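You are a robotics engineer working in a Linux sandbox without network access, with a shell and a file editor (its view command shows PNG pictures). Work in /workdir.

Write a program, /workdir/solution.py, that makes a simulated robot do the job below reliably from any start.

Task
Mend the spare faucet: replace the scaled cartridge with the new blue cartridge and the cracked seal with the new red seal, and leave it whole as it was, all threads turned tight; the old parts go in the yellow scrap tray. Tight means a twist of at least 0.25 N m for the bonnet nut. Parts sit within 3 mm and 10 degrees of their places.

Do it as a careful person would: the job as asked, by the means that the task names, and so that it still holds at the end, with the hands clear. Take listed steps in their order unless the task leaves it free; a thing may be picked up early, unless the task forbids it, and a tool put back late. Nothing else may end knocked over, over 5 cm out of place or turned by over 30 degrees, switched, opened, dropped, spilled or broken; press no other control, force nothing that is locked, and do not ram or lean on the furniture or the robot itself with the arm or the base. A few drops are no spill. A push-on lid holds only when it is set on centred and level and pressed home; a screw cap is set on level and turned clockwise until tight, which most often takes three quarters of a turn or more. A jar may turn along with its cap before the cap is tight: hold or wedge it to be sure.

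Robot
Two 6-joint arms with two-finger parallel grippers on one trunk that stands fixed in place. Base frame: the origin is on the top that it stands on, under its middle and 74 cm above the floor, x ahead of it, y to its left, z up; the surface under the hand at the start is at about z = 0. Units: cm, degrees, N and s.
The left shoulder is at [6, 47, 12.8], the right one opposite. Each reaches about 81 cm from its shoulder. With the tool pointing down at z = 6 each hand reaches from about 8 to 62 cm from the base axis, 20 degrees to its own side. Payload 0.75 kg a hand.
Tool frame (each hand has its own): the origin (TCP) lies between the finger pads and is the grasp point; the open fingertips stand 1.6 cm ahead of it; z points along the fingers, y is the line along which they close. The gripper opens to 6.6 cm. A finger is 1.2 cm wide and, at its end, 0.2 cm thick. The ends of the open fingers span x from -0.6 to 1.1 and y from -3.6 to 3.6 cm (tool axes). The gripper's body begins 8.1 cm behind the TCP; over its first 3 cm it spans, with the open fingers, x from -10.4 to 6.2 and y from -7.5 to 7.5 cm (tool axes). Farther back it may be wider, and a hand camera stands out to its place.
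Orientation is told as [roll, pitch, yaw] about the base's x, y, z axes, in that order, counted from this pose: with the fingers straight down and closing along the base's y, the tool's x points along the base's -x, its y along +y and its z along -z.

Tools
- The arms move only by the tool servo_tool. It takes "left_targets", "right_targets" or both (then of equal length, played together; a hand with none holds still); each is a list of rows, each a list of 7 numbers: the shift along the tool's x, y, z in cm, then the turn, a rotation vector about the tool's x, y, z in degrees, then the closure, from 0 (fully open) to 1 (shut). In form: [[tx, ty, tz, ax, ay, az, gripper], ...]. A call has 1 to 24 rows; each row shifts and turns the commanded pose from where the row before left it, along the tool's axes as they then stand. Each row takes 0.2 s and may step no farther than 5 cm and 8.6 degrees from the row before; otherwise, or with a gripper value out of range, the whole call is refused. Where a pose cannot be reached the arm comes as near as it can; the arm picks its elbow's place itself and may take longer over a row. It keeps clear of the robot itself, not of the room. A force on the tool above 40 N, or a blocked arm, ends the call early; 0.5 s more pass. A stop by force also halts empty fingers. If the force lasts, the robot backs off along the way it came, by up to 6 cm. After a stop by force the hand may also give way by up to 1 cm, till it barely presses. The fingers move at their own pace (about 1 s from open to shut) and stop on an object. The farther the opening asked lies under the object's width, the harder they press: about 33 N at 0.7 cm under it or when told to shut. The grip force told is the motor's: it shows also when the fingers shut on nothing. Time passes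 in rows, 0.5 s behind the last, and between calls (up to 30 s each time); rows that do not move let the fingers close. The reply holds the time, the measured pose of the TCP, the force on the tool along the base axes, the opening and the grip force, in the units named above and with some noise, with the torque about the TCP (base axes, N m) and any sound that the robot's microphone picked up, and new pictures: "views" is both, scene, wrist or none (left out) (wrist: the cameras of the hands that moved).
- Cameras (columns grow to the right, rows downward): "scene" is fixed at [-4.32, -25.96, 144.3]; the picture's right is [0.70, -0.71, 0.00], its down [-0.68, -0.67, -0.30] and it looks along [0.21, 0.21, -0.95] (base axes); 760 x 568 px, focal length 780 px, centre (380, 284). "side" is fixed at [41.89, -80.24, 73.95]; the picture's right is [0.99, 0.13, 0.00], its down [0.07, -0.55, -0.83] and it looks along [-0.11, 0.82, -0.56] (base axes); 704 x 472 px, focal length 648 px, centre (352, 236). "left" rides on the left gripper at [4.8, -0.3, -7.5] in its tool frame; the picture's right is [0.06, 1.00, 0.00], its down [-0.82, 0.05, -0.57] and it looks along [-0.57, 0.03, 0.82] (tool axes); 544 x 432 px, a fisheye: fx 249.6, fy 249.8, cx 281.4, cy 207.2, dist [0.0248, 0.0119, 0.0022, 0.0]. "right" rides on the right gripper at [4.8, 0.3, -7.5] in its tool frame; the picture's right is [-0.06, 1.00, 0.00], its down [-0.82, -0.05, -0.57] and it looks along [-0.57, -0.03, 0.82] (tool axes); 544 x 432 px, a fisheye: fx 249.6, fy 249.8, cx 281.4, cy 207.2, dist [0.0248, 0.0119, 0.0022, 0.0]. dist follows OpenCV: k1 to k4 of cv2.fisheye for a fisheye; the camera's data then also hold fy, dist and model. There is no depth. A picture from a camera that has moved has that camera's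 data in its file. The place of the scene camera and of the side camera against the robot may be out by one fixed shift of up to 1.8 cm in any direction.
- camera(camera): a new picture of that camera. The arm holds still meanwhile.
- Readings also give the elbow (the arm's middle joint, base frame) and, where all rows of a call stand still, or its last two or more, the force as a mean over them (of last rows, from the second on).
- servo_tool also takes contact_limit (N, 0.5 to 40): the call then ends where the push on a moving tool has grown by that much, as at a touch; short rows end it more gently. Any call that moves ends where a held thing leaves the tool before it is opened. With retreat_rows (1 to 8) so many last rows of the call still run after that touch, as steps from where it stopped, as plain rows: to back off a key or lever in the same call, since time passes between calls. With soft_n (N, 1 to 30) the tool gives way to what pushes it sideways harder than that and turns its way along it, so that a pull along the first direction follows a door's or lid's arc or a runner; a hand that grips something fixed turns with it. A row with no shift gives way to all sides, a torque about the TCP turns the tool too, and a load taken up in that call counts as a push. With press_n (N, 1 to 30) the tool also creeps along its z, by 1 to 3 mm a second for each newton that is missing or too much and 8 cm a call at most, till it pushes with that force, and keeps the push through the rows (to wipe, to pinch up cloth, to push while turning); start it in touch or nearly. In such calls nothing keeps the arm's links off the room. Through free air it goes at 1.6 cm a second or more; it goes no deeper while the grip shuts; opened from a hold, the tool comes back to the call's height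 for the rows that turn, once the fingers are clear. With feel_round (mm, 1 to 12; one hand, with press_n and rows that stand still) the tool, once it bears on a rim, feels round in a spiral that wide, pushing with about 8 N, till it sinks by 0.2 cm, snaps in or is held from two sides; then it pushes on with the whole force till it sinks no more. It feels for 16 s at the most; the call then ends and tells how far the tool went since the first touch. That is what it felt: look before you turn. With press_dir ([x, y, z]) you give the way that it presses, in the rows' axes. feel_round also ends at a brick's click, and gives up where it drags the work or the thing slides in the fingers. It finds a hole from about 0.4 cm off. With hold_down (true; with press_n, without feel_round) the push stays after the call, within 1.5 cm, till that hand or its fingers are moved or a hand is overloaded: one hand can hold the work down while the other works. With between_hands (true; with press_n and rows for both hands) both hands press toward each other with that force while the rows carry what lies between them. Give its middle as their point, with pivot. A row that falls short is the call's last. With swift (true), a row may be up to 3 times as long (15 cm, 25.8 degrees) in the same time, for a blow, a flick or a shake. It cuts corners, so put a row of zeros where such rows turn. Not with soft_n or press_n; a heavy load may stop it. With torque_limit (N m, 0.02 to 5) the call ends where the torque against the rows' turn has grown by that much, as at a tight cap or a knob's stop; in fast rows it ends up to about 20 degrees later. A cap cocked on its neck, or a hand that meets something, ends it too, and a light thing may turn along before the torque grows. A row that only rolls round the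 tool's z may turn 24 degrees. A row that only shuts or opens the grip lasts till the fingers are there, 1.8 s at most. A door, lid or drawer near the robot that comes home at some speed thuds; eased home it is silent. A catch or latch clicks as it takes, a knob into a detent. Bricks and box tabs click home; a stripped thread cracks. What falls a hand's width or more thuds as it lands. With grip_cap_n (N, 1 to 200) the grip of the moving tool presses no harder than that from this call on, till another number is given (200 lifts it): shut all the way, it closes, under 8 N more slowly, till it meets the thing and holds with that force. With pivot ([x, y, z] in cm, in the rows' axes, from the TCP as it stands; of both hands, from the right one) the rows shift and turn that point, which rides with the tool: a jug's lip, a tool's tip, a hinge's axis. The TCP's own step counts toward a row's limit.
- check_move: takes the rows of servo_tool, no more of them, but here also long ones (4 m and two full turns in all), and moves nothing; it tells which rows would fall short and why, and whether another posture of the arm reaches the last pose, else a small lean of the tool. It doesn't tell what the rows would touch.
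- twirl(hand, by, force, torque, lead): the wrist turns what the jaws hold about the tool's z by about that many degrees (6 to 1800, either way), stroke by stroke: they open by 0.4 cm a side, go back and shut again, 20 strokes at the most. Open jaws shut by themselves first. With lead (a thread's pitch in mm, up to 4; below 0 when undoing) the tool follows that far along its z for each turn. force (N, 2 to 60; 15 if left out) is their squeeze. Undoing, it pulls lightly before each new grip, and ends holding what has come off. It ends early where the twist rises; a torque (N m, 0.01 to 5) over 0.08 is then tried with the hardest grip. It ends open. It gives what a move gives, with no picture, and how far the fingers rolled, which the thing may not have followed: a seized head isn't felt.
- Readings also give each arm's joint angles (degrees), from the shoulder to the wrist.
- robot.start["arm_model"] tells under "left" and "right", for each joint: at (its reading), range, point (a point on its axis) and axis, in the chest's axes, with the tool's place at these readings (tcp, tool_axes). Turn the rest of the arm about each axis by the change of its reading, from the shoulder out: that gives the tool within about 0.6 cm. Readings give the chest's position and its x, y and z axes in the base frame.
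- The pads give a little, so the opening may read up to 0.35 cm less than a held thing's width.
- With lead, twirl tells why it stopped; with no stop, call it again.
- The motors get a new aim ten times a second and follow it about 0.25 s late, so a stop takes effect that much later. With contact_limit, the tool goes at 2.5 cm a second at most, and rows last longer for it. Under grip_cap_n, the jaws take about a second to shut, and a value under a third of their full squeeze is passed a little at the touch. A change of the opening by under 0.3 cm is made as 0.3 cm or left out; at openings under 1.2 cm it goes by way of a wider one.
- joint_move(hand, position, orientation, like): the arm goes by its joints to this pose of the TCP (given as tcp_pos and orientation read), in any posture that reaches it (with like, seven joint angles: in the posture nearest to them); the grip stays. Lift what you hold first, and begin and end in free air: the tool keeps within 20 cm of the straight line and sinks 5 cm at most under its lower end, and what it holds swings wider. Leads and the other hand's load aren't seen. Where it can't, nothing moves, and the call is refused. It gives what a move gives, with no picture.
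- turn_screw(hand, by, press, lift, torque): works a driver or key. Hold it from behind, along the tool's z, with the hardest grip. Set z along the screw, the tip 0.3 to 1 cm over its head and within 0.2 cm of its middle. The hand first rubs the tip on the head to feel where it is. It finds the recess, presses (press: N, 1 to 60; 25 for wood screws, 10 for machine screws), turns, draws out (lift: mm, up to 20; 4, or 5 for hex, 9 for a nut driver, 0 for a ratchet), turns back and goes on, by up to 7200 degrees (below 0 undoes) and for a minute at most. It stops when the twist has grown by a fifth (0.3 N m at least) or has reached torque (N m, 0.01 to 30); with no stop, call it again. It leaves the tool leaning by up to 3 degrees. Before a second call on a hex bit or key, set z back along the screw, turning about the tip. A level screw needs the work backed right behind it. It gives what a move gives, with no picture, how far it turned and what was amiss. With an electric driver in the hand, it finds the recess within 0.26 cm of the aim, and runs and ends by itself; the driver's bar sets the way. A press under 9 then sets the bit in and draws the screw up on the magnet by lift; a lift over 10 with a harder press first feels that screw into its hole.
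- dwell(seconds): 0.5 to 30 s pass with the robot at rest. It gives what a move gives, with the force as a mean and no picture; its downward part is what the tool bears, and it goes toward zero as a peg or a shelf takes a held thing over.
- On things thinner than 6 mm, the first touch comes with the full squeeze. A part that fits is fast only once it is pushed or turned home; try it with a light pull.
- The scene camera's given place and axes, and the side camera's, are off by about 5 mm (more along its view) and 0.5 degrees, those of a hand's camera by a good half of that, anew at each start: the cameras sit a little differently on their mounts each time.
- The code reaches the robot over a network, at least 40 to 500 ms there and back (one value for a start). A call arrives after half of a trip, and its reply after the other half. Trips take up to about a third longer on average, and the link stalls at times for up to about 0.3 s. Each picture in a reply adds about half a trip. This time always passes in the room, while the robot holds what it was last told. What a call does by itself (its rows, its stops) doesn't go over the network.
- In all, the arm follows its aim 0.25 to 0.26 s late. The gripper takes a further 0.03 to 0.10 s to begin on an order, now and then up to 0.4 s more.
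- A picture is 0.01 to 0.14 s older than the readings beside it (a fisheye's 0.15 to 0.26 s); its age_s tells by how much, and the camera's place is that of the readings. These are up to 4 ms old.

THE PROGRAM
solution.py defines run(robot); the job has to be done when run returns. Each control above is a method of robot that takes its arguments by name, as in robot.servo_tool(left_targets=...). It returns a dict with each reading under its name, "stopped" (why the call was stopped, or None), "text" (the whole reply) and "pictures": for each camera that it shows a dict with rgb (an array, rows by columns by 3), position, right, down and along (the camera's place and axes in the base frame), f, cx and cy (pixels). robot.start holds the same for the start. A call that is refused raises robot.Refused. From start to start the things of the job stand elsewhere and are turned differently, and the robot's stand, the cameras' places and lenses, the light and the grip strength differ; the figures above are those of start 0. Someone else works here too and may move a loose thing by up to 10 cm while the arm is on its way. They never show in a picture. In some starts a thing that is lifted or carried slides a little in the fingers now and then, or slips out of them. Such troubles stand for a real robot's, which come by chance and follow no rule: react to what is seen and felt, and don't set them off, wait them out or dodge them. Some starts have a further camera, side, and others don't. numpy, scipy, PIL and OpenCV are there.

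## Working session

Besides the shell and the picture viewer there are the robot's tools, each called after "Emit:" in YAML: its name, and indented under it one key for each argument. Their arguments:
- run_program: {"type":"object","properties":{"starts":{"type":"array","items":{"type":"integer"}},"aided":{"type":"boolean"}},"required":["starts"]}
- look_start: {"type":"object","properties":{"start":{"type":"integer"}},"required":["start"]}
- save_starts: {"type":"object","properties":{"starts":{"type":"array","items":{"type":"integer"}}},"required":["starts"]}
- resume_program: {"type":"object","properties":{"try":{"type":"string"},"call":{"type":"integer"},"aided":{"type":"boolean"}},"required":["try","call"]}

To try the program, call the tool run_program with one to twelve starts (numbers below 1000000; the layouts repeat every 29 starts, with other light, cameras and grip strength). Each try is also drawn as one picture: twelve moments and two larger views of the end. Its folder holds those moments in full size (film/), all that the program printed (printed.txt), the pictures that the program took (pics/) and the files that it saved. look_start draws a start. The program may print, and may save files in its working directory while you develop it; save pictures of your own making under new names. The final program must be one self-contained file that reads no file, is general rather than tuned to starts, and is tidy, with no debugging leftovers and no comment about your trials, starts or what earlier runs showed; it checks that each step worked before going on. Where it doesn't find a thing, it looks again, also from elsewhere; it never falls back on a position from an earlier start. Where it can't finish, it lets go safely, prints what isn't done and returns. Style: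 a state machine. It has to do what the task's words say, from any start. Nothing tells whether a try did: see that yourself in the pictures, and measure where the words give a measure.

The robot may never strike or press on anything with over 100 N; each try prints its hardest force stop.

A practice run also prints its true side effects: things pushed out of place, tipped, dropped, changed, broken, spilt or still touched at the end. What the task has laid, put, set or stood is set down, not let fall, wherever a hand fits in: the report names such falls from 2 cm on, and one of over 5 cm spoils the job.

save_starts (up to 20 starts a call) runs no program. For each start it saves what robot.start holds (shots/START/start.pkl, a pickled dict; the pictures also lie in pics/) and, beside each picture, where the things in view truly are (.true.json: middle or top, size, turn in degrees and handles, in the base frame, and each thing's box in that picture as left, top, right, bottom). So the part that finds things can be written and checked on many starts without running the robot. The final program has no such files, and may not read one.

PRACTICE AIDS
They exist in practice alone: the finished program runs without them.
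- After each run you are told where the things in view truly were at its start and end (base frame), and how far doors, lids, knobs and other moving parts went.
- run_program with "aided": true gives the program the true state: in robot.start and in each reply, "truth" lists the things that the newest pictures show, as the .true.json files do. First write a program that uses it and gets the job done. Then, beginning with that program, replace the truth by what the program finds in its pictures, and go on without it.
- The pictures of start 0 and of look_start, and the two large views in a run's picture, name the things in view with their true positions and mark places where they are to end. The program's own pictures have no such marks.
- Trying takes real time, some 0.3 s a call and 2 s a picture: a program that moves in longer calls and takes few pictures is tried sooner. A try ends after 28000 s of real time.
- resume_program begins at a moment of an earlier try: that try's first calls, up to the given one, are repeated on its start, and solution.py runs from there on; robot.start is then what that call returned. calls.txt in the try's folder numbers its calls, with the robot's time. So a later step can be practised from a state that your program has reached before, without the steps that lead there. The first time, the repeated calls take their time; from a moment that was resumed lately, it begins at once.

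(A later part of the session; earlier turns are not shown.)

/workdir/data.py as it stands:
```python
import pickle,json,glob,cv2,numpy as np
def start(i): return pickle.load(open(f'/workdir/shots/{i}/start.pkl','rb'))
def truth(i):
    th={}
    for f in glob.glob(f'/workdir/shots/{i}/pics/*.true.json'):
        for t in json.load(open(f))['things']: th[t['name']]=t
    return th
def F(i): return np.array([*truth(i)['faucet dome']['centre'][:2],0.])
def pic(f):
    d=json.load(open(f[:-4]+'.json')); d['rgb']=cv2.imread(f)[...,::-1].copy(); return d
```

```bash
cd /workdir && wc -l src/*.py && cat fake.py && cat dev_drop.py && cat dev_tail.py && cat build.py
```

```text
   298 src/a_base.py
   171 src/b_solids.py
   162 src/c_board.py
   322 src/d_arm.py
   383 src/e_bench.py
   462 src/f_hand.py
   310 src/g_job.py
  2108 total
"""Kinematic stand-in with perfect sight, for dry runs: catches crashes, unreachable poses, lack of room, bad rows."""
import numpy as np, os, sys, json, importlib.util, io, time, traceback
from scipy.spatial.transform import Rotation as Rot
import data
class Refused(Exception): pass
class Fake:
    Refused=Refused
    def __init__(s,i,L,seed=None):
        s.L=L; s.start=data.start(i); T=data.truth(i); s.F=data.F(i); s.notes=[]
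        s.kin={h:L.Kinematics(s.start,h) for h in ('left','right')}; s.q={h:s.kin[h].home.copy() for h in s.kin}
        s.c={h:s.kin[h].forward(s.q[h])[0] for h in s.kin}; s.w={h:6.6 for h in s.kin}; s.t=0; s.n=0; s.pics=0
        s.b=b=L.Bench(); b.tray.where,b.tray.pose='loose',L.upright(8,20.5,.87); b.seal.where,b.seal.pose='loose',L.upright(-4,-24,1.7)
        c=[t for n,t in T.items() if 'blue cart' in n][0]; p=np.array(c['centre'])-s.F; s.rng=np.random.RandomState((seed or 0)+7*i); s.seed=seed
        b.cartridge.where='loose'
        yaw=c['yaw']+90 if seed is None else s.rng.uniform(0,360)
        b.cartridge.pose=L.upright(p[0],p[1],c['foot_top_z'][0],yaw) if c['tilt']<5 else L.Pose(p+[3.75,0,0],L.rot_z(180)@L.rot_y(90)@L.rot_z(70))
        s.held={h:None for h in s.kin}; s.turns=0.; s.heard=''; s.takes=0; s.drop=((seed//10)%100,seed%10) if (seed or 0)>=1000 else None
    def tool(s,h): return s.kin[h].forward(s.q[h])[0].plus(-s.F)
    def world(s,part):
        if part.where=='hand': return s.tool([h for h in s.held if s.held[h] is part][0])@part.pose
        return s.b.pose_of(part)
    def twin(s,part): return [p for p in s.b.parts if p.name==part.name][0]
    def rep(s,views=None,stopped=None):
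        r=dict(s.start); r['t']=round(s.t,1); r['text']=s.heard; s.heard=''; r['stopped']=stopped; s.n+=1
        for h in s.kin:
            p,R=s.kin[h].forward(s.q[h])[0]; r[h+'_tcp_pos']=list(p); r[h+'_orientation']=list(Rot.from_matrix(R@np.diag([-1,1,-1])).as_euler('xyz',degrees=True))
            r[h+'_joint angles']=list(np.degrees(np.insert(s.q[h],2,0))); r[h+'_width']=s.w[h]
        s.pics+=bool(views); return r
    def say(s,*a):
        a=' '.join(str(x) for x in a)
        if not s.notes or s.notes[-1][:22]!=a[:22]: s.notes.append(a); s.L.dbg('!!!',a)
    def lands(s,part):
        L=s.L
        if part is s.b.lever and part.where=='loose' and part.pose.R[2,0]<-.4:
            up=part.pose.R[2]; rest=part.RESTS[(part.RESTS@(up*[0,1,1])).argmax()]; ax=np.cross(part.pose.R@rest,L.UP); a=np.arccos(up@rest)
            s.say('topples',up.round(2)); part.pose=L.Pose(part.pose.p,L.rot(L.unit(ax)*a)@part.pose.R)
        if part.where=='loose' and min(abs(part.pose.tilt-t) for t in (0,11,90,180))>4: s.say('TILTED',part.name,part.pose.tilt)
        if part.where=='loose': part.pose=part.pose.plus((s.floor(part,part.pose)-part.pose.place(part.solid.edges[:,:3])[:,2].min())*s.L.UP)
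    def floor(s,part,pose):
        if np.hypot(*pose.p[:2])<1.5: return 10.9 if part is s.b.nut else part.seat
        return s.b.ground(pose.place(part.middle),part)
    def servo_tool(s,left_targets=None,right_targets=None,views=None,**k):
        L,b=s.L,s.b; h,rows=('left',left_targets) if left_targets else ('right',right_targets); stopped=None
        assert 1<=len(rows)<=24; json.dumps([rows,k])
        if k.get('press_n',0)>20: s.heard='heard: snap'
        for r in rows:
            assert np.linalg.norm(r[:3])<=5 and np.linalg.norm(r[3:6])<=(24 if r[3]==r[4]==0 else 8.6) and 0<=r[6]<=1,r
            s.c[h]=goal=s.c[h]@L.Pose(np.array(r[:3]),L.rot(np.radians(r[3:6]))); part=s.held[h]; s.t+=.2
            if part and r[6]<.99:
                pose=s.world(part); s.held[h]=None; on=np.hypot(*pose.p[:2])<1; low=pose.place(part.points)[:,2].min()-s.floor(part,pose)
                if low>.4: s.say('dropped',part.name,low)
                if on and part.symmetry and abs(L.wrap(pose.yaw))>8: s.say('WRONG YAW',part.name,pose.yaw)
                part.where,part.pose=('faucet',L.upright(z=pose.p[2])) if on else ('loose',pose); s.lands(part); part=None
            if part is b.nut and np.hypot(*s.world(part).p[:2])<1 and s.world(part).p[2]<11 and abs(r[5])>.5 and r[3]==0:
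                s.turns=min(s.turns-r[5]/360,4.4)
                if s.turns<0 and 'torque_limit' in k: s.turns=0; stopped='torque'; s.c[h]=s.kin[h].forward(s.q[h])[0]; break
                part.pose=(s.tool(h).inverse()@s.world(part).at_height(10.3+s.turns*.6/4.4))
            elif part:
                pose=goal.plus(-s.F)@part.pose; low=pose.place(part.points)[:,2].min()-s.floor(part,pose)
                if part is b.nut and s.turns<4.39: goal=goal.at_height(s.tool(h).p[2])
                elif low<0: goal=goal.plus(-low*L.UP)
            s.q[h],m=s.kin[h].inverse(goal,s.q[h]); lim=s.kin[h].limits
            if m>0.5 or s.q[h][0]>np.radians(76) or (s.q[h]<lim[:,0]).any() or (s.q[h]>lim[:,1]).any(): s.say('short',h,round(m,2),(goal.p-s.F).round(1),np.degrees(s.q[h]).round())
            if abs(np.degrees(s.q[h][4]))<7: s.say('singular',h,(goal.p-s.F).round(1),np.degrees(s.q[h]).round())
            t=s.tool(h)
            if not part:
                s.w[h]=6.6*(1-r[6])
                if r[6]>.99 or 'grip_cap_n' in k and k['grip_cap_n']<20:
                    best=[]
                    for p in b.parts[:-1]:
                        if p.where in('faucet','loose'):
                            x,y,z=t.local(b.pose_of(p).place(p.solid.edges[:,:3])).T; m=(z<1.62)&(z>-1.1)&(x>-.16-.2*(1.62-z))&(x<.876+.075*(1.62-z))&(abs(y)<3.3)
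                            if m.sum()>2: best.append((round(np.ptp(y[m]),2),-b.parts.index(p),p))
                    if best and r[6]<.99: s.w[h]=max(s.w[h],max(best)[0]-.06)
                    elif best: w,_,p=max(best); p.pose,p.where=t.inverse()@b.pose_of(p),'hand'; s.held[h]=p; s.w[h]=w-.06; s.takes+=1
            elif s.drop and s.takes==s.drop[0] and s.world(part).p[2]>5 and np.hypot(*s.world(part).p[:2])>9:
                st=part.stances(); st=st[s.drop[1]%len(st)]; c=s.world(part).p; things=b.obstacles()
                for _ in range(300):
                    q=c+s.rng.uniform(-9,9,3); pose=L.upright(q[0],q[1],b.ground(q),s.rng.uniform(0,360))@st
                    if np.linalg.norm(pose.place(part.points)[:,None,:2]-things[:,:2],axis=-1).min()>1 and not L.inside(L.SLAB,q,-2): break
                part.where,part.pose=('loose',pose); s.held[h]=None; s.w[h]=0; s.drop=None; s.say('SLIP',part.name,pose.p.round(),round(pose.tilt)); s.c[h]=s.kin[h].forward(s.q[h])[0]; stopped='left the tool'; break
            for p in b.at('loose')+b.at('faucet')+[None]:
                pts=b.pose_of(p).place(p.points) if p else np.vstack([L.BODY.edges[::29,:3],L.SLAB_RIM[0]])
                near=np.abs(t.local(pts)[:,1])<s.w[h]/2+.25; near&=t.local(pts)[:,2]>-5
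                if (~near).any() and L.clearance(t,s.w[h],pts[~near])<.01 and not (p and p.where=='faucet' and np.hypot(*t.p[:2])<1.5): s.say('hand hits',p.name if p else 'body',t.p.round(1))
                if part and np.hypot(*s.world(part).p[:2])>.6 and np.linalg.norm(s.world(part).place(part.points)[:,None]-pts,axis=-1).min()<.3 and not (p is b.tray and b.in_tray(s.world(part).p,1.5)): s.say('load hits',p.name if p else 'body',t.p.round(1))
            if (t.place(L.HAND_BODY)@[1,0,-.35]).max()>19.5: s.say('leaflet',t.p.round(1),(t.place(L.HAND_BODY)@[1,0,-.35]).max())
            if t.place(np.vstack([L.HAND_CORNERS,L.FINGERTIPS*[1,.5,1]]))[:,2].min()<-.1: s.say('floor',t.p.round(1))
        s.t+=0.6+.2*bool(views); return s.rep(views,stopped)
    def camera(s,camera): s.t+=0.3; return s.rep(True)
    def check_move(s,**k):
        s.t+=.2; rows=list(k.values())[0]; assert len(rows)<=24; return dict(text='fine')
def load(i,seed):
    sp=importlib.util.spec_from_file_location('sol',os.environ.get('SOL','/workdir/solution.py')); L=importlib.util.module_from_spec(sp); sp.loader.exec_module(L)
    L.Arm.FRICTION=np.zeros(6)+1e-4; L.Arm.felt_strain=lambda s:(s.kin.inverse(f.c[s.side],s.q)[0]-s.q)[[1,2]]; L.dump=lambda r:None; f=Fake(i,L,seed); L.START=1; B=L.Bench
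    class V:
        def __init__(s,p=None): s.pose=L.upright(); s.marks=np.ones(3)*50
        def posed(s,p): return s
    L.View=V; L.find_board=lambda v:(L.upright(*f.F),.9); L.Arm.look=lambda s,p=None:V(); L.logged=lambda *a:None
    B.sight_faucet=lambda s,v,c=None:True
    def loose(s,v,part,slack=.5):
        t=f.twin(part); w=f.world(t)
        if np.linalg.norm(w.p-part.pose.p)>1.5 or abs(w.tilt-part.pose.tilt)>25: return False
        part.pose=part.pose.plus(w.p-part.pose.p); return True
    B.sight_loose=loose
    def held(s,v,arm): arm.held.pose=L.Pose(f.twin(arm.held).pose.p,arm.held.pose.R)
    B.sight_held=lambda s,v,arm:held(s,v,arm) or True; B.sight_seal=lambda s,v,part:np.hypot(*f.world(f.twin(part)).p[:2])<1
    B.sight_lug=lambda s,v,pose:.5*round(np.cos(np.radians(pose.yaw-f.world(f.b.cartridge).yaw)))
    B.gauge=lambda s,v,part,*a,**k:(f.world(f.twin(part)).p[2],.6*(np.hypot(*f.world(f.twin(part)).p[:2])<1))
    B.tinted_spots=lambda s,v,part:[f.world(f.twin(part)).place(L.UP*2)]
    def search(s,v,part,c,r):
        w=f.world(f.twin(part)); ok=L.level_length(w.place(part.middle)-c)<r+.5
        return (w@L.upright(yaw=-90*(w.yaw%360//90)) if part.symmetry==90 and w.tilt<5 else w),.6*ok
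    B.search=search
    def tray(s,v): s.tray.where,s.tray.pose='loose',f.b.tray.pose; return True
    B.search_tray=tray
    return L,f
def one(a):
    i,seed=(int(a),None) if ':' not in a else [int(x) for x in a.split(':')]
    L,f=load(i,seed); out=io.StringIO(); L.DBG[:]=[out]; t0=time.process_time(); so=sys.stdout; sys.stdout=pr=io.StringIO()
    L.run(f); sys.stdout=so; open('/tmp/fake_%s.txt'%a,'w').write(out.getvalue())
    park=[l.split('[')[1].split(']')[0].split()[:2]+[l.split('] ')[1].split()[0]] for l in out.getvalue().splitlines() if l.startswith('== down')]
    return '@@ %s t %.0f calls %d pics %d cpu %.0f | %s | %s | %s'%(a,f.t,f.n,f.pics,time.process_time()-t0,' '.join('%.0f,%.0f%s'%(float(x),float(y),h) for x,y,h in park),pr.getvalue().strip().replace('\n',' / ')[-330:].replace('The faucet is mended.','OK'),f.notes[:5] or '')
if __name__=='__main__':
    os.environ['OMP_NUM_THREADS']='1'
    from multiprocessing import Pool
    for r in Pool(min(os.cpu_count(),8)).imap(one,sys.argv[1:]): print(r,flush=True)
def entered(job, state):
    dbg("######", state, job.visits[state], "t", max([h.reply["t"] for h in job.hands.values()], default=0), "#%d" % NCALL[0])
    LOG.append(("note", "state " + state))
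def attempt(job, name, action):
    for visit in range(1, 8):
        job.visits[name] += 1
        try:
            entered(job, name); job.recover(); action()
            return visit
        except (Trouble, job.robot.Refused) as trouble:
            dbg("TROUBLE", name, trouble)
    return 0
def let_fall(job, hand, part, rng):
    for _ in range(50):
        spot = vec(rng.uniform(-9, 6), hand.sign * rng.uniform(12, 23), rng.uniform(9, 19) + 5 * (part.solid is CARTRIDGE))
        way = rot_z(hand.sign * 90 + rng.uniform(-60, 60))[:, 0] * rng.choice([-1, 1])
        goal = Pose(spot, rot(np.radians(rng.uniform(-15, 15)) * unit(way)) @ attitude(hand.outward(spot) + rng.uniform(-40, 40), rng.uniform(0, 45)))
        if all(hand.reaches(goal.plus(s * way), 8) and clearance(goal.plus(s * way), 6.6, job.bench.obstacles()) > 2 for s in (-3, 3)): break
    hand.travel(goal.plus(-3 * way))
    part.pose, part.where, hand.held = goal @ part.pose, None, None
    hand.closure = 0.0
    hand.move(goal.plus(3 * way), step=rng.uniform(1.2, 3))
    hand.send(hand.still(5)); learn(logged_picture(hand, job.robot.camera(camera="scene")))
    dbg("FELL", part.name, "from", part.pose.p, truth_part(part))
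def run(robot):
    learn(robot.start)
    job = Job(robot); b = job.bench; rng = np.random.RandomState(START + SALT); out = []
    def now(): return max(h.reply["t"] for h in job.hands.values())
    def cycle(side, part, count, get, back):
        if not attempt(job, "get " + part.name.split()[-1], lambda: get(job.use(side))): return out.append("NOGET " + part.name)
        for k in range(count):
            if now() > LIMIT: break
            hand = job.use(side); t = now()
            if hand.held is not part:
                def again():
                    job.locate(hand, part); hand.take(part, hand.choose_grasp(part, part.level_grasps())); hand.raise_by(3.0)
                if not attempt(job, "again", again): return out.append("NOAGAIN")
            let_fall(job, hand, part, rng); fell = truth_part(part).split()[-1:]
            visits = attempt(job, "recover", lambda: back(job.use(side)))
            out.append("%s %s: %d (%.0fs)" % (part.name, fell, visits, now() - t)); dbg("RESULT", out[-1], truth_part(part))
            if not visits: break
        for hand in job.hands.values():
            if hand.held: attempt(job, "putback", lambda: hand.put(b.side_spots(hand.sign)))
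    def state(name): return attempt(job, name, getattr(job, name))
    def off(part): return lambda hand: (job.locate(hand, part), hand.take_off(part) if part.where == "faucet" else job.fetch(hand, part))
    def fetch(part): return lambda hand: job.fetch(hand, part)
    def scrap(part): return lambda hand: job.scrap(hand, part)
    try:
        state("survey")
        plan = PLANS[START]
        if "cartridge" in plan: cycle("right", b.cartridge, plan["cartridge"], fetch(b.cartridge), fetch(b.cartridge))
        if "seal" in plan: cycle("right", b.seal, plan["seal"], fetch(b.seal), fetch(b.seal))
        if "lever" in plan: cycle(None, b.lever, plan["lever"], off(b.lever), fetch(b.lever))
        if "dome" in plan: cycle(None, b.dome, plan["dome"], off(b.dome), fetch(b.dome))
        if "nut" in plan:
            state("undo_nut"); state("nut_off")
            cycle(None, b.nut, plan["nut"], fetch(b.nut), fetch(b.nut))
        if "old" in plan:
            cycle("left", b.old_seal, plan["old"], lambda hand: (job.locate(hand, b.old_seal), hand.peel(b.old_seal, b.old_cartridge)), scrap(b.old_seal))
            cycle("left", b.old_cartridge, plan["old"], off(b.old_cartridge), scrap(b.old_cartridge))
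    except Exception:
        dbg(traceback.format_exc()); print(traceback.format_exc()[-200:])
    print(" | ".join(out))
    dump(robot)
SALT, LIMIT = 0, 520
PLANS = {0: dict(lever=3, dome=2), 2: dict(lever=3, dome=2), 7: dict(lever=3, dome=2), 13: dict(lever=2, dome=3), 3: dict(lever=1, dome=4),
         5: dict(cartridge=2, seal=3), 6: dict(cartridge=2, seal=3), 10: dict(cartridge=1, seal=4),
         11: dict(lever=0, dome=0, nut=4), 23: dict(lever=0, dome=0, nut=4), 14: dict(lever=0, dome=0, nut=0, old=2), 15: dict(lever=0, dome=0, nut=0, old=2), 1: dict(lever=0, dome=0)}
def entered(job, state):
    dbg("######", state, job.visits[state], "t", max([h.reply["t"] for h in job.hands.values()], default=0), "#%d" % NCALL[0])
    LOG.append(("note", "state " + state))
_run = run
def run(robot):
    learn(robot.start)
    try:
        _run(robot)
    except Exception:
        dbg(traceback.format_exc()); print(traceback.format_exc()[-200:])
    dump(robot)
import sys,glob,re
# build.py dev <extra file> | final
mode=sys.argv[1]; parts=[open(f).read() for f in sorted(glob.glob('/workdir/src/*.py'))]
if mode!='final':
    parts.insert(1,open('/workdir/dev_head.py').read())
    for f in sys.argv[2:]: parts.append('\n\n'+open(f).read())
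src=''.join(parts)
if mode=='final': src=''.join(l for l in src.splitlines(True) if '# DEV' not in l)
compile(src,'solution.py','exec')
open('/workdir/solution.py' if mode!='lib' else '/workdir/lib.py','w').write(src)
```

```bash
cd /workdir && cat src/f_hand.py
```

```text
# ---------------------------------------------------------------- handling the parts

def clearance(tool, opening, things):
    """How far the points stay from the hand, taken as boxes (x from, x to, half width, z from, z to),
    and how far its body stays from the board and from the leaflet that leans behind that."""
    half = opening / 2
    x0, x1, wide, z0, z1 = vec([-0.3, 1.0, half + 0.55, 1.1, 1.6], [-0.4, 1.0, half + 0.9, 0.6, 1.1],
                               [-0.6, 1.1, half + 1.35, -0.1, 0.6], [-0.8, 1.2, half + 1.85, -0.9, -0.1],
                               [-1.5, 1.8, half + 3.0, -2.8, -0.9], [-2.5, 2.5, half + 4.2, -8.1, -2.8],
                               [2.5, 6.4, 2.2, -8.1, -7.0], [-10.4, 6.2, 7.5, -18.0, -8.1], [-6, 6, 6, -26, -18]).T
    x, y, z = tool.local(things[level_length(things - tool.back(10).p) < 17]).T[..., None]
    gaps = np.maximum([np.maximum(x0 - x, x - x1), np.abs(y) - wide, np.maximum(z0 - z, z - z1)], 0)
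    floor, wall = tool.place(HAND_CORNERS)[:, 2] - BOARD[4], BOARD[1] + 3 - tool.place(HAND_BODY) @ vec(1, 0, -0.35)
    return min(np.sqrt((gaps ** 2).sum(0).min(initial=99)), floor.min(), wall.min())


class Hand(Arm):
    """An arm that finds, takes, sets down and fits parts."""

    def lean(self):
        """How far the tool has to lean to reach over the faucet."""
        return float(np.clip(20 + 1.8 * (level_length(self.bench.faucet.p - self.shoulder()) - 55), 20, 36))

    def facing(self):
        return self.outward(self.bench.faucet.p) - self.bench.faucet.yaw

    def working_grasps(self, part):
        """The grasps by which a part goes on or off the faucet. The first one leaves a round part turned as it was."""
        headings = {LEVER: [0], CARTRIDGE: [-90 * self.sign]}.get(part.solid, self.facing() + np.arange(0, 360, 15))
        return [part.grasp(heading, self.lean()) for heading in headings]

    def hover(self, tool):
        return next((tool.back(distance) for distance in (8.5, 6.5) if self.reaches(tool.back(distance))), tool.back(4.5))

    def choose(self, options, but=None, merits=0.0, spare=4):
        """Each option is a list of tool poses with their openings. Returns the index of the one with the most room and the least twist
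        among those that the arm can reach, or None."""
        things = self.bench.obstacles(but)
        rooms = np.array([min(clearance(tool, opening, things) for tool, opening in option) for option in options])
        twists = np.array([max(abs(self.twist(tool)) for tool, _ in option) for option in options])
        refusals = 0
        for k in np.argsort(0.005 * twists - np.minimum(rooms, 1.5) - merits):
            tools = [tool for tool, _ in options[k]]
            if rooms[k] > 0.1 and refusals < 12 and all(self.reaches(tool.back(up), spare) for tool in tools for up in (0, 5)):
                if self.may_pass(self.route(tools[0].back(5)) + tools[:1]):
                    dbg("  chose", k, "of", len(options), "room %.1f twist %.0f" % (rooms[k], twists[k]))  # DEV
                    return k
                refusals += 1
        return None

    # ---- looking

    def viewpoint(self, p, distance, turn=0):
        """A tool pose that looks down onto a place, or None."""
        tools = [Pose(vec(p[0], p[1], 2), attitude(self.outward(p) + turn + swing, lean)).back(distance + more)
                 for more in (0, 5, 10) for lean in (10, 25, 40) for swing in (0, -30, 30, -60, 60)]
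        k = self.choose([[(tool, FULL_OPEN + 3)] for tool in tools], merits=-0.1 * np.arange(len(tools)))
        return None if k is None else tools[k]

    def overlook(self, p, distance, turn=0):
        tool = self.viewpoint(p, distance, turn)
        if tool is None:
            raise Trouble("the %s hand gets no view of %s" % (self.side, np.round(p[:2])))
        return self.travel(tool, look=True)

    def over_faucet(self):
        """A view of the faucet from close above."""
        tool = self.bench.axis() @ Pose(UP * 16, attitude(self.facing(), self.lean()))
        view = self.travel(tool.back(4), look=True)
        self.renew(view)
        return view

    def renew(self, view):
        """Sights the held part and the faucet."""
        if self.held and not self.bench.sight_held(view, self):
            raise Trouble("the %s is not seen in the hand" % self.held.name)
        if not self.bench.sight_faucet(view, self.held.bulk(self.pose()) if self.held else Solid()):
            raise Trouble("the faucet is not seen where it was")

    def find(self, part):
        """Looks for a part where it was last, then round about from two sides, then over this hand's side of the bench."""
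        bench, last = self.bench, [part.pose.place(part.middle)] if part.pose else []
        note("find " + part.name, self)  # DEV
        self.closure, part.beyond = 0.0, None
        if last and level_length(last[0] - bench.faucet.p) < 7:
            view = self.over_faucet()
            if part.solid is SEAL:
                foot, share = part.seat, bench.sight_seal(view, part)
            else:
                foot, share = bench.gauge(view, part, part.seat, bench.top(), slack=3.0)
            if share > 0.33:
                part.where, part.pose = "faucet", upright(z=foot)
                return
        if last and self.confirm(part, last[0]):
            return
        areas = [vec(x, y * self.sign, 0) for x, y in ((4, 16), (-10, 18), (-8, 36), (8, 34), (-12, 0), (10, 0), (2, -16))]
        for centre, turn in [(p, turn) for p in last for turn in (-40, 40)] + [(p, 0) for p in areas]:
            tool = self.viewpoint(centre, 22, turn)
            if tool is None:
                continue
            view = self.travel(tool, look=True)
            if part.new and any(self.confirm(part, lead) for lead in bench.tinted_spots([view], part)):
                return
            lead = Search(bench, part).add(view, (centre + view.pose.p) / 2, 18)
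            if lead.share > 0.3 and self.confirm(part, lead.pose.place(part.middle)):
                return
        part.beyond = self.side
        raise Trouble("the %s hand does not find the %s" % (self.side, part.name))

    def confirm(self, part, p):
        """Looks for a part at a place from close by, and from further sides till there is no doubt. Tells whether it is there."""
        search = Search(self.bench, part)
        for tool in filter(None, (self.viewpoint(p, 9 + part.height, turn) for turn in (0, 65, -65))):
            found = search.add(self.travel(tool, look=True), p, 4)
            p = found.pose.place(part.middle)
            if found.share > (0.6 + found.leaning, 0.5, 0.37)[len(search.views) - 1]:
                part.where, part.pose = "loose", found.pose
                return True
            if found.share < (0.25, 0.32, 1)[len(search.views) - 1]:
                break
        return False

    def find_tray(self):
        tray = self.bench.tray
        for centre, turn in [(tray.pose.p, turn) for turn in (0, 50) if tray.pose] + [(vec(x, 20, 0), 0) for x in (6, -6)]:
            if self.bench.search_tray(self.overlook(centre, 19, turn)):
                return
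        raise Trouble("the tray is not to be found")

    def find_lug(self, part):
        """Looks at a standing cartridge from side after side till its lug stands out, and turns the part's pose to it."""
        sightings, nearest = [], self.outward(part.pose.p) - part.pose.yaw
        for heading in sorted(range(0, 360, 90), key=lambda heading: abs(wrap(heading - nearest))):
            tools = [part.pose @ part.grasp(heading, lean).back(distance) for distance in (3.5, 6) for lean in (25, 15)]
            k = self.choose([[(tool, part.opening)] for tool in tools], part, -0.3 * np.arange(len(tools)))
            if k is not None:
                self.closure = 1 - part.opening / FULL_OPEN
                view = self.travel(tools[k], look=True)
                self.sight(view, part)
                sightings += [(self.bench.sight_lug(view, part.pose @ upright(yaw=yaw)), yaw) for yaw in (heading - 90, heading + 90)]
                if max(sightings)[0] > 0.22:
                    break
        part.pose = part.pose @ upright(yaw=max(sightings, default=(0, 0))[1])

    def sight(self, view, part):
        """Renews the place of a part that the hand is making for."""
        if part.where == "faucet":
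            self.renew(view)
        elif not self.bench.sight_loose(view, part):
            part.where = None
            raise Trouble("the %s is not where it was" % part.name)

    # ---- taking and setting down

    def off_ground(self, tool):
        """The pose, raised as far as it takes to keep the fingertips out of the ground."""
        tips = tool.place(FINGERTIPS * [1, 0, 1])
        return tool.plus(max(self.bench.ground(tips[0]) - tips[:, 2].min(), 0) * UP)

    def choose_grasp(self, part, grasps):
        """The best of the grasps for a loose part, the first one if there is little between them, or None."""
        options = [[(self.off_ground(part.pose @ grasp), grasp.opening)] for grasp in grasps]
        k = self.choose(options, part, [grasp.merit + 0.5 * (grasp is grasps[0]) for grasp in grasps])
        return None if k is None else Grasp(part.pose.inverse() @ options[k][0][0], grasps[k].width, grasps[k].opening)

    def approach(self, part, grasp):
        """Brings the open hand to a grasp, sighting the part twice on the way."""
        self.closure, self.opening = 1 - grasp.opening / FULL_OPEN, grasp.opening
        self.sight(self.travel(self.hover(self.bench.pose_of(part) @ grasp), look=True), part)
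        self.sight(self.move((self.bench.pose_of(part) @ grasp).back(2.8), look=True), part)
        self.move(self.bench.pose_of(part) @ grasp, step=1.0)
        self.settle(self.bench.pose_of(part) @ grasp, 0.12)

    def seize(self, part, grasp, least, most):
        """Shuts the hand, which then holds the part if the width is within these bounds."""
        pose, nominal = self.bench.pose_of(part), grasp.inverse()
        shift = self.pose().local(pose.p) - nominal.p
        width = self.grip(0, grip_cap_n=part.squeeze)
        note("seized " + part.name, self)  # DEV
        if least < width < most:
            part.where, part.pose = "hand", nominal.plus(shift * [1, 0, 1])
            part.up, part.detour, part.wanted, part.fell = pose.R[2], False, [], True
            self.held, self.held_width = part, width
        else:
            self.grip(self.opening)

    def take(self, part, grasp):
        """Takes hold of a part. For a flat one the fingertips go right down onto the ground."""
        if grasp is None:
            part.where, part.beyond = None, self.side
            raise Trouble("the %s hand cannot get at the %s" % (self.side, part.name))
        try:
            self.approach(part, grasp)
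            pad = self.pose().place(part.pad)
            if (self.bench.pose_of(part) @ grasp).place(part.pad)[2] < self.bench.ground(pad) + 0.7:
                self.touch_down(part)
            self.seize(part, grasp, max(grasp.width - 0.6, 0.25), grasp.width + 0.4)
        finally:
            if part.where == "loose":
                part.where = None
        if self.held is None:
            part.where, part.pose = None, self.bench.pose_of(part)
            self.move(self.pose().back(4))
            raise Trouble("the %s was missed" % part.name)

    def touch_down(self, part):
        self.sink(self.pose().plus(-0.7 * UP), 0.35, unload=False)

    def peel(self, seal, cartridge):
        """Lifts a seal off the cartridge, which is just as wide. The leaning fingers feel their way down, so that
        their lowest corners pinch the seal alone; a short lift shows whether the cartridge stays."""
        bench, R = self.bench, attitude(self.facing(), max(self.lean(), 30))
        stood = seal.pose

        def grasp(height):
            return Grasp(Pose(rot_z(self.facing()) @ vec(0.1, 0, height) - R @ TIP, R), seal.width, seal.opening)

        def reach(height):
            tool = bench.axis() @ stood @ grasp(height)
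            self.grip(3.7)
            for _ in range(3):
                self.settle(tool, 0.17, 0.14)
                self.swing(WRIST, tool.p[2] - self.pose().p[2])
                if -0.4 < (self.pose().p - tool.p) @ rot_z(tool.yaw)[:, 0] < 0.24:
                    break
            note("reached %.2f: %s" % (height, self.pose().p - tool.p), self)  # DEV
            return height + self.pose().p[2] - tool.p[2]

        self.approach(seal, grasp(0.7))
        self.renew(self.look())
        for height in np.arange(0.6, -0.7, -0.12):
            top = reach(height)
            if self.grip(2.3, grip_cap_n=seal.squeeze) > 2.55:
                break
        for depth in vec(0.18, 0.06, -0.06) + 0.08 * seal.fell:
            self.seize(seal, grasp(reach(top - depth)), 2.55, 3.2)
            if self.held is None:
                break
            start = self.pose().p[2]
            self.swing(SHOULDER, 1.8)
            view = self.look()
            bench.sight_held(view, self)
            foot, share = bench.gauge(view, cartridge, cartridge.seat, cartridge.seat + 1.8, seal.bulk(self.pose()))
            if foot - cartridge.seat < 0.5 * (self.pose().p[2] - start) or share < 0.2:
                return self.pull_off()
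            self.lower(start + 0.1)
            self.release("faucet")
            seal.pose = stood
        seal.where, seal.pose = None, bench.pose_of(seal)
        raise Trouble("the %s does not come off alone" % seal.name)

    def carried(self):
        return self.pose() @ self.held.pose

    def raise_by(self, height, step=0.7):
        view = self.move(self.pose().plus(height * UP), step=step, look=True)
        self.bench.sight_held(view, self)
        return view

    def pull_off(self):
        """Draws the held part straight up off the faucet."""
        self.raise_by(self.bench.top() + 1.0 - self.carried().p[2])
        note("pulled off", self)  # DEV

    def take_off(self, part):
        self.take(part, self.working_grasps(part)[0])
        self.pull_off()

    def release(self, where):
        """Opens the hand; the part stays on the faucet or loose."""
        part, pose, self.held = self.held, self.carried(), None
        part.where, part.pose = where, upright(z=self.bench.axis().local(pose.p)[2]) if where == "faucet" else pose
        self.grip(self.opening)

    def choose_place(self, spots, up, grasps):
        """The best pose for the held part on one of the spots at which all these grasps can be made, or None."""
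        part, bench = self.held, self.bench
        stance, things = part.stance(up), cKDTree(bench.obstacles()[:, :2])
        others = np.array([bench.faucet.p] + [other.pose.p for other in bench.at("loose")])
        places, merits = [], []
        for p in spots:
            for swing in range(-150, 151, 30):
                place = upright(*p, self.outward(p) + swing - (stance @ grasps[-1]).yaw) @ stance
                points = place.place(part.points)
                room = things.query(points[:, :2])[0].min()
                on_table = not inside(BOARD, points, -0.6).any()
                if room > 0.6 and (bench.in_tray(points).all() if bench.in_tray(p) else on_table or inside(BOARD, points, 0.3).all()):
                    places.append(place)
                    apart, far = level_length(others - p).min(), level_length(p - self.shoulder())
                    merits.append(0.5 * min(room, 2.0) + 0.04 * min(apart, 12) - 0.05 * max(far - 44, 0) - 2 * on_table)
        options = [[(self.off_ground(place @ grasp), grasp.opening) for grasp in grasps] for place in places]
        k = self.choose(options, merits=merits, spare=10)
        return None if k is None else places[k]

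    def put(self, spots):
        """Sets the held part down on the best of the spots."""
        part, bench = self.held, self.bench
        grasp = Grasp(part.pose.inverse(), self.held_width, self.opening)
        plans = [(part.up, [grasp, wanted]) for wanted in part.wanted] + [(part.up, [grasp]), (self.carried().R[2], [grasp])]
        place = next(filter(None, (self.choose_place(spots, *plan) for plan in plans)), None)
        if place is None:
            raise Trouble("there is no room to set the %s down" % part.name)
        view = self.travel(self.eased((place @ grasp).plus(7 * UP)), look=True)
        bench.sight_held(view, self)
        if bench.in_tray(place.p):
            place = bench.tray.pose.inverse() @ place
            if not bench.sight_loose(view, bench.tray):
                raise Trouble("the tray is not where it was")
            place = bench.tray.pose @ place
        bench.snags.append(place.place(part.middle))
        tool = self.off_ground(place @ part.pose.inverse())
        self.move(tool.plus(0.9 * UP), step=2.0)
        self.settle(tool.plus(0.9 * UP), 0.25, 0.4, tries=2)
        part.fell = False
        if self.sink(tool.plus(-0.4 * UP), 0.65) > 1.1:
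            part.fell = True
            raise Trouble("the %s does not come down on its spot" % part.name)
        note("down " + part.name, self)  # DEV
        bench.snags.pop()
        self.release("loose")
        part.pose = place.plus((part.pose.p - place.p) * [1, 1, 0])
        if not bench.sight_loose(self.move(self.pose().back(5), step=2.0, look=True), part, 0.3):
            part.where = None

    # ---- fitting

    def fitting(self, foot, outward=0.0):
        """The tool's pose that holds the part upright over the faucet's axis, with its foot at this height."""
        held = self.held.pose.inverse()
        if not -5 < np.degrees(np.arctan2(-held.R[2, 0], -held.R[2, 2])) < 48:
            raise Trouble("the %s has turned in the fingers" % self.held.name)
        place = rot_z(self.facing()) @ vec(outward, 0, foot)
        return self.bench.axis() @ upright(*place, 0 if self.held.symmetry else self.facing() - held.yaw) @ held

    def gone_in(self):
        """Tells by a new view whether the held part has gone into its place."""
        self.renew(self.look())
        foot = self.bench.axis().local(self.carried().p)
        dbg("  foot", foot)  # DEV
        return foot[2] < self.held.sunk and level_length(foot) < 0.5

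    def centre(self, foot, outward, tolerance):
        for tries_left in range(3, -1, -1):
            goal = self.fitting(foot, outward)
            miss = (goal @ self.held.pose).p - self.carried().p
            dbg("  centre", foot, -miss)  # DEV
            slack = tolerance + 0.2 * (tries_left == 0)
            if level_length(miss) < slack and abs(miss[2]) < 0.15 + 1.5 * slack:
                return
            if tries_left:
                self.settle(goal, 0.6 * tolerance, 0.1 + tolerance, tries=3)
                self.renew(self.look())
        raise Trouble("the %s does not come to rest over the faucet" % self.held.name)

    def come_over(self, outward=0.0):
        """Brings the held part in over the faucet, and down to just above where it has to enter."""
        entry, clear = self.held.entry, self.bench.top() + 1.2
        self.renew(self.travel(self.fitting(clear + 0.3, -4), look=True))
        self.settle(self.fitting(clear + 0.1, -4), 0.6, 0.4, tries=2)
        for foot in np.linspace(clear, entry + 1.1, 1 + int((clear - entry + 1.8) / 3.3)):
            self.renew(self.move(self.fitting(foot), step=1.2, look=True))
            self.centre(foot, 0.0, 0.2)
        self.centre(entry + 0.45, outward, 0.08)

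    def fit(self):
        """Lowers the held part onto the faucet till it has gone in, and lets it go there."""
        part = self.held
        self.come_over()
        self.swing(SHOULDER, -1.25, touching=True, contact_limit=22)
        note("nodded " + part.name, self)  # DEV
        self.sink(self.fitting(part.sunk - 0.9))
        note("sunk " + part.name, self)  # DEV
        for options in (dict(force=8), dict(force=12, feel_round=4), None):
            if self.gone_in():
                self.press(6)
                return self.release("faucet")
            if options:
                self.press(**options)
                note("pressed %s" % options, self)  # DEV
        raise Trouble("the %s does not go onto the faucet" % part.name)

    def slip_over(self):
        """Works the held seal over the cartridge's collar: its far side dips in first, and drawn inward it
        lets the near side follow."""
        seal = self.held
        self.come_over(0.25)
        lift, inward = self.fitting(0).p[2], -rot_z(self.facing())[:, 0]
        self.lower(lift + seal.entry - 0.1)
        note("hooked %s" % self.bench.axis().local(self.carried().p), self)  # DEV
        draw = self.arc(WRIST, (self.fitting(0, -0.4).p - self.pose().p) @ inward, inward)
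        drop = self.arc(SHOULDER, lift + seal.sunk - self.pose(self.q + draw[-1]).p[2])
        self.follow(self.q + np.vstack([draw, draw[-1], draw[-1] + drop]), touching=True)
        note("lowered %s" % self.bench.axis().local(self.carried().p), self)  # DEV
        self.release("faucet")

    def tamp(self, part, opening, force):
        """Presses a part home from above with the fingertips. They give way outward under the load,
        the less so the more upright they are."""
        spot = rot_z(self.facing()) @ vec(-0.007 * force, 0, part.pose.p[2] + part.height)

        def touching(lean, height):
            R = attitude(self.facing(), lean)
            return self.bench.axis() @ Pose(spot + height * UP - R @ TIP, R)

        lean = next((lean for lean in range(0, 36, 4) if self.reaches(touching(lean, 1.5), 6)), 36)
        self.renew(self.move(self.pose().at_height(touching(lean, 1.5).p[2]), touching(lean, 1.2), step=1.5, look=True))
        self.grip(opening, grip_cap_n=200)
        self.settle(touching(lean, 0.6), 0.12, 0.35)
        self.swing(SHOULDER, touching(lean, -0.2).p[2] - self.pose().p[2], contact_limit=22)
        self.press(force)
        note("tamped %s %d" % (part.name, force), self)  # DEV
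        self.move(self.eased(self.pose().plus((1.5 + force / 12) * UP)), step=0.7)
        note("unloaded", self)  # DEV
        self.closure = 0.0

    def proud(self, part):
        """Backs off, and returns how far a part on the faucet stands above its seat."""
        view = self.over_faucet()
        foot, share = self.bench.gauge(view, part, part.seat, part.sunk + 0.6)
        if share < 0.27:
            foot, share = self.bench.gauge(view, part, part.seat, part.sunk + 0.6, slack=3.0)
        if share < 0.27:
            part.where, part.pose = None, self.bench.pose_of(part)
            raise Trouble("the %s is not seen on the faucet" % part.name)
        part.pose = upright(z=foot)
        return foot - part.seat

    # ---- turning the nut

    def above_nut(self):
        """Poses from which the hand comes down round the nut, straightening as it goes."""
        return [self.bench.axis() @ Pose(UP * z, attitude(self.facing(), lean)) for z, lean in ((18.5, 15), (15.0, 4), (12.6, 0))]

    def enter_nut(self):
        self.closure = 1 - self.bench.nut.opening / FULL_OPEN
        self.renew(self.travel(self.above_nut()[0], look=True))
        self.move(*self.above_nut()[1:], step=1.5)

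    def leave_nut(self):
        self.grip(self.bench.nut.opening)
        self.roll(0)
        self.move(*self.above_nut()[1::-1], step=1.5)

    def regrip_nut(self, angle):
        """Opens, rolls the wrist to the angle, centres it and grips anew; returns the height of the nut's foot."""
        nut = self.bench.nut
        if self.closure > 0.99:
            self.grip(nut.opening)
        if not self.roll(angle, look=True):
            raise Trouble("the hand does not roll freely round the nut")
        view = self.look(self.reply["pictures"][self.side])
        self.renew(view)
        foot, share = self.bench.gauge(view, nut, nut.pose.p[2], nut.pose.p[2])
        if share > 0.3:
            nut.pose = upright(z=foot)
        self.settle(Pose(self.above_nut()[2].p, attitude(self.pose().yaw)), 0.1, 0.3, tries=2)
        if abs(self.grip(0, grip_cap_n=200) + 0.1 - nut.width) > 0.5:
            raise Trouble("the nut is not between the fingers")
        note("regripped", self)  # DEV
        return nut.pose.p[2]
```

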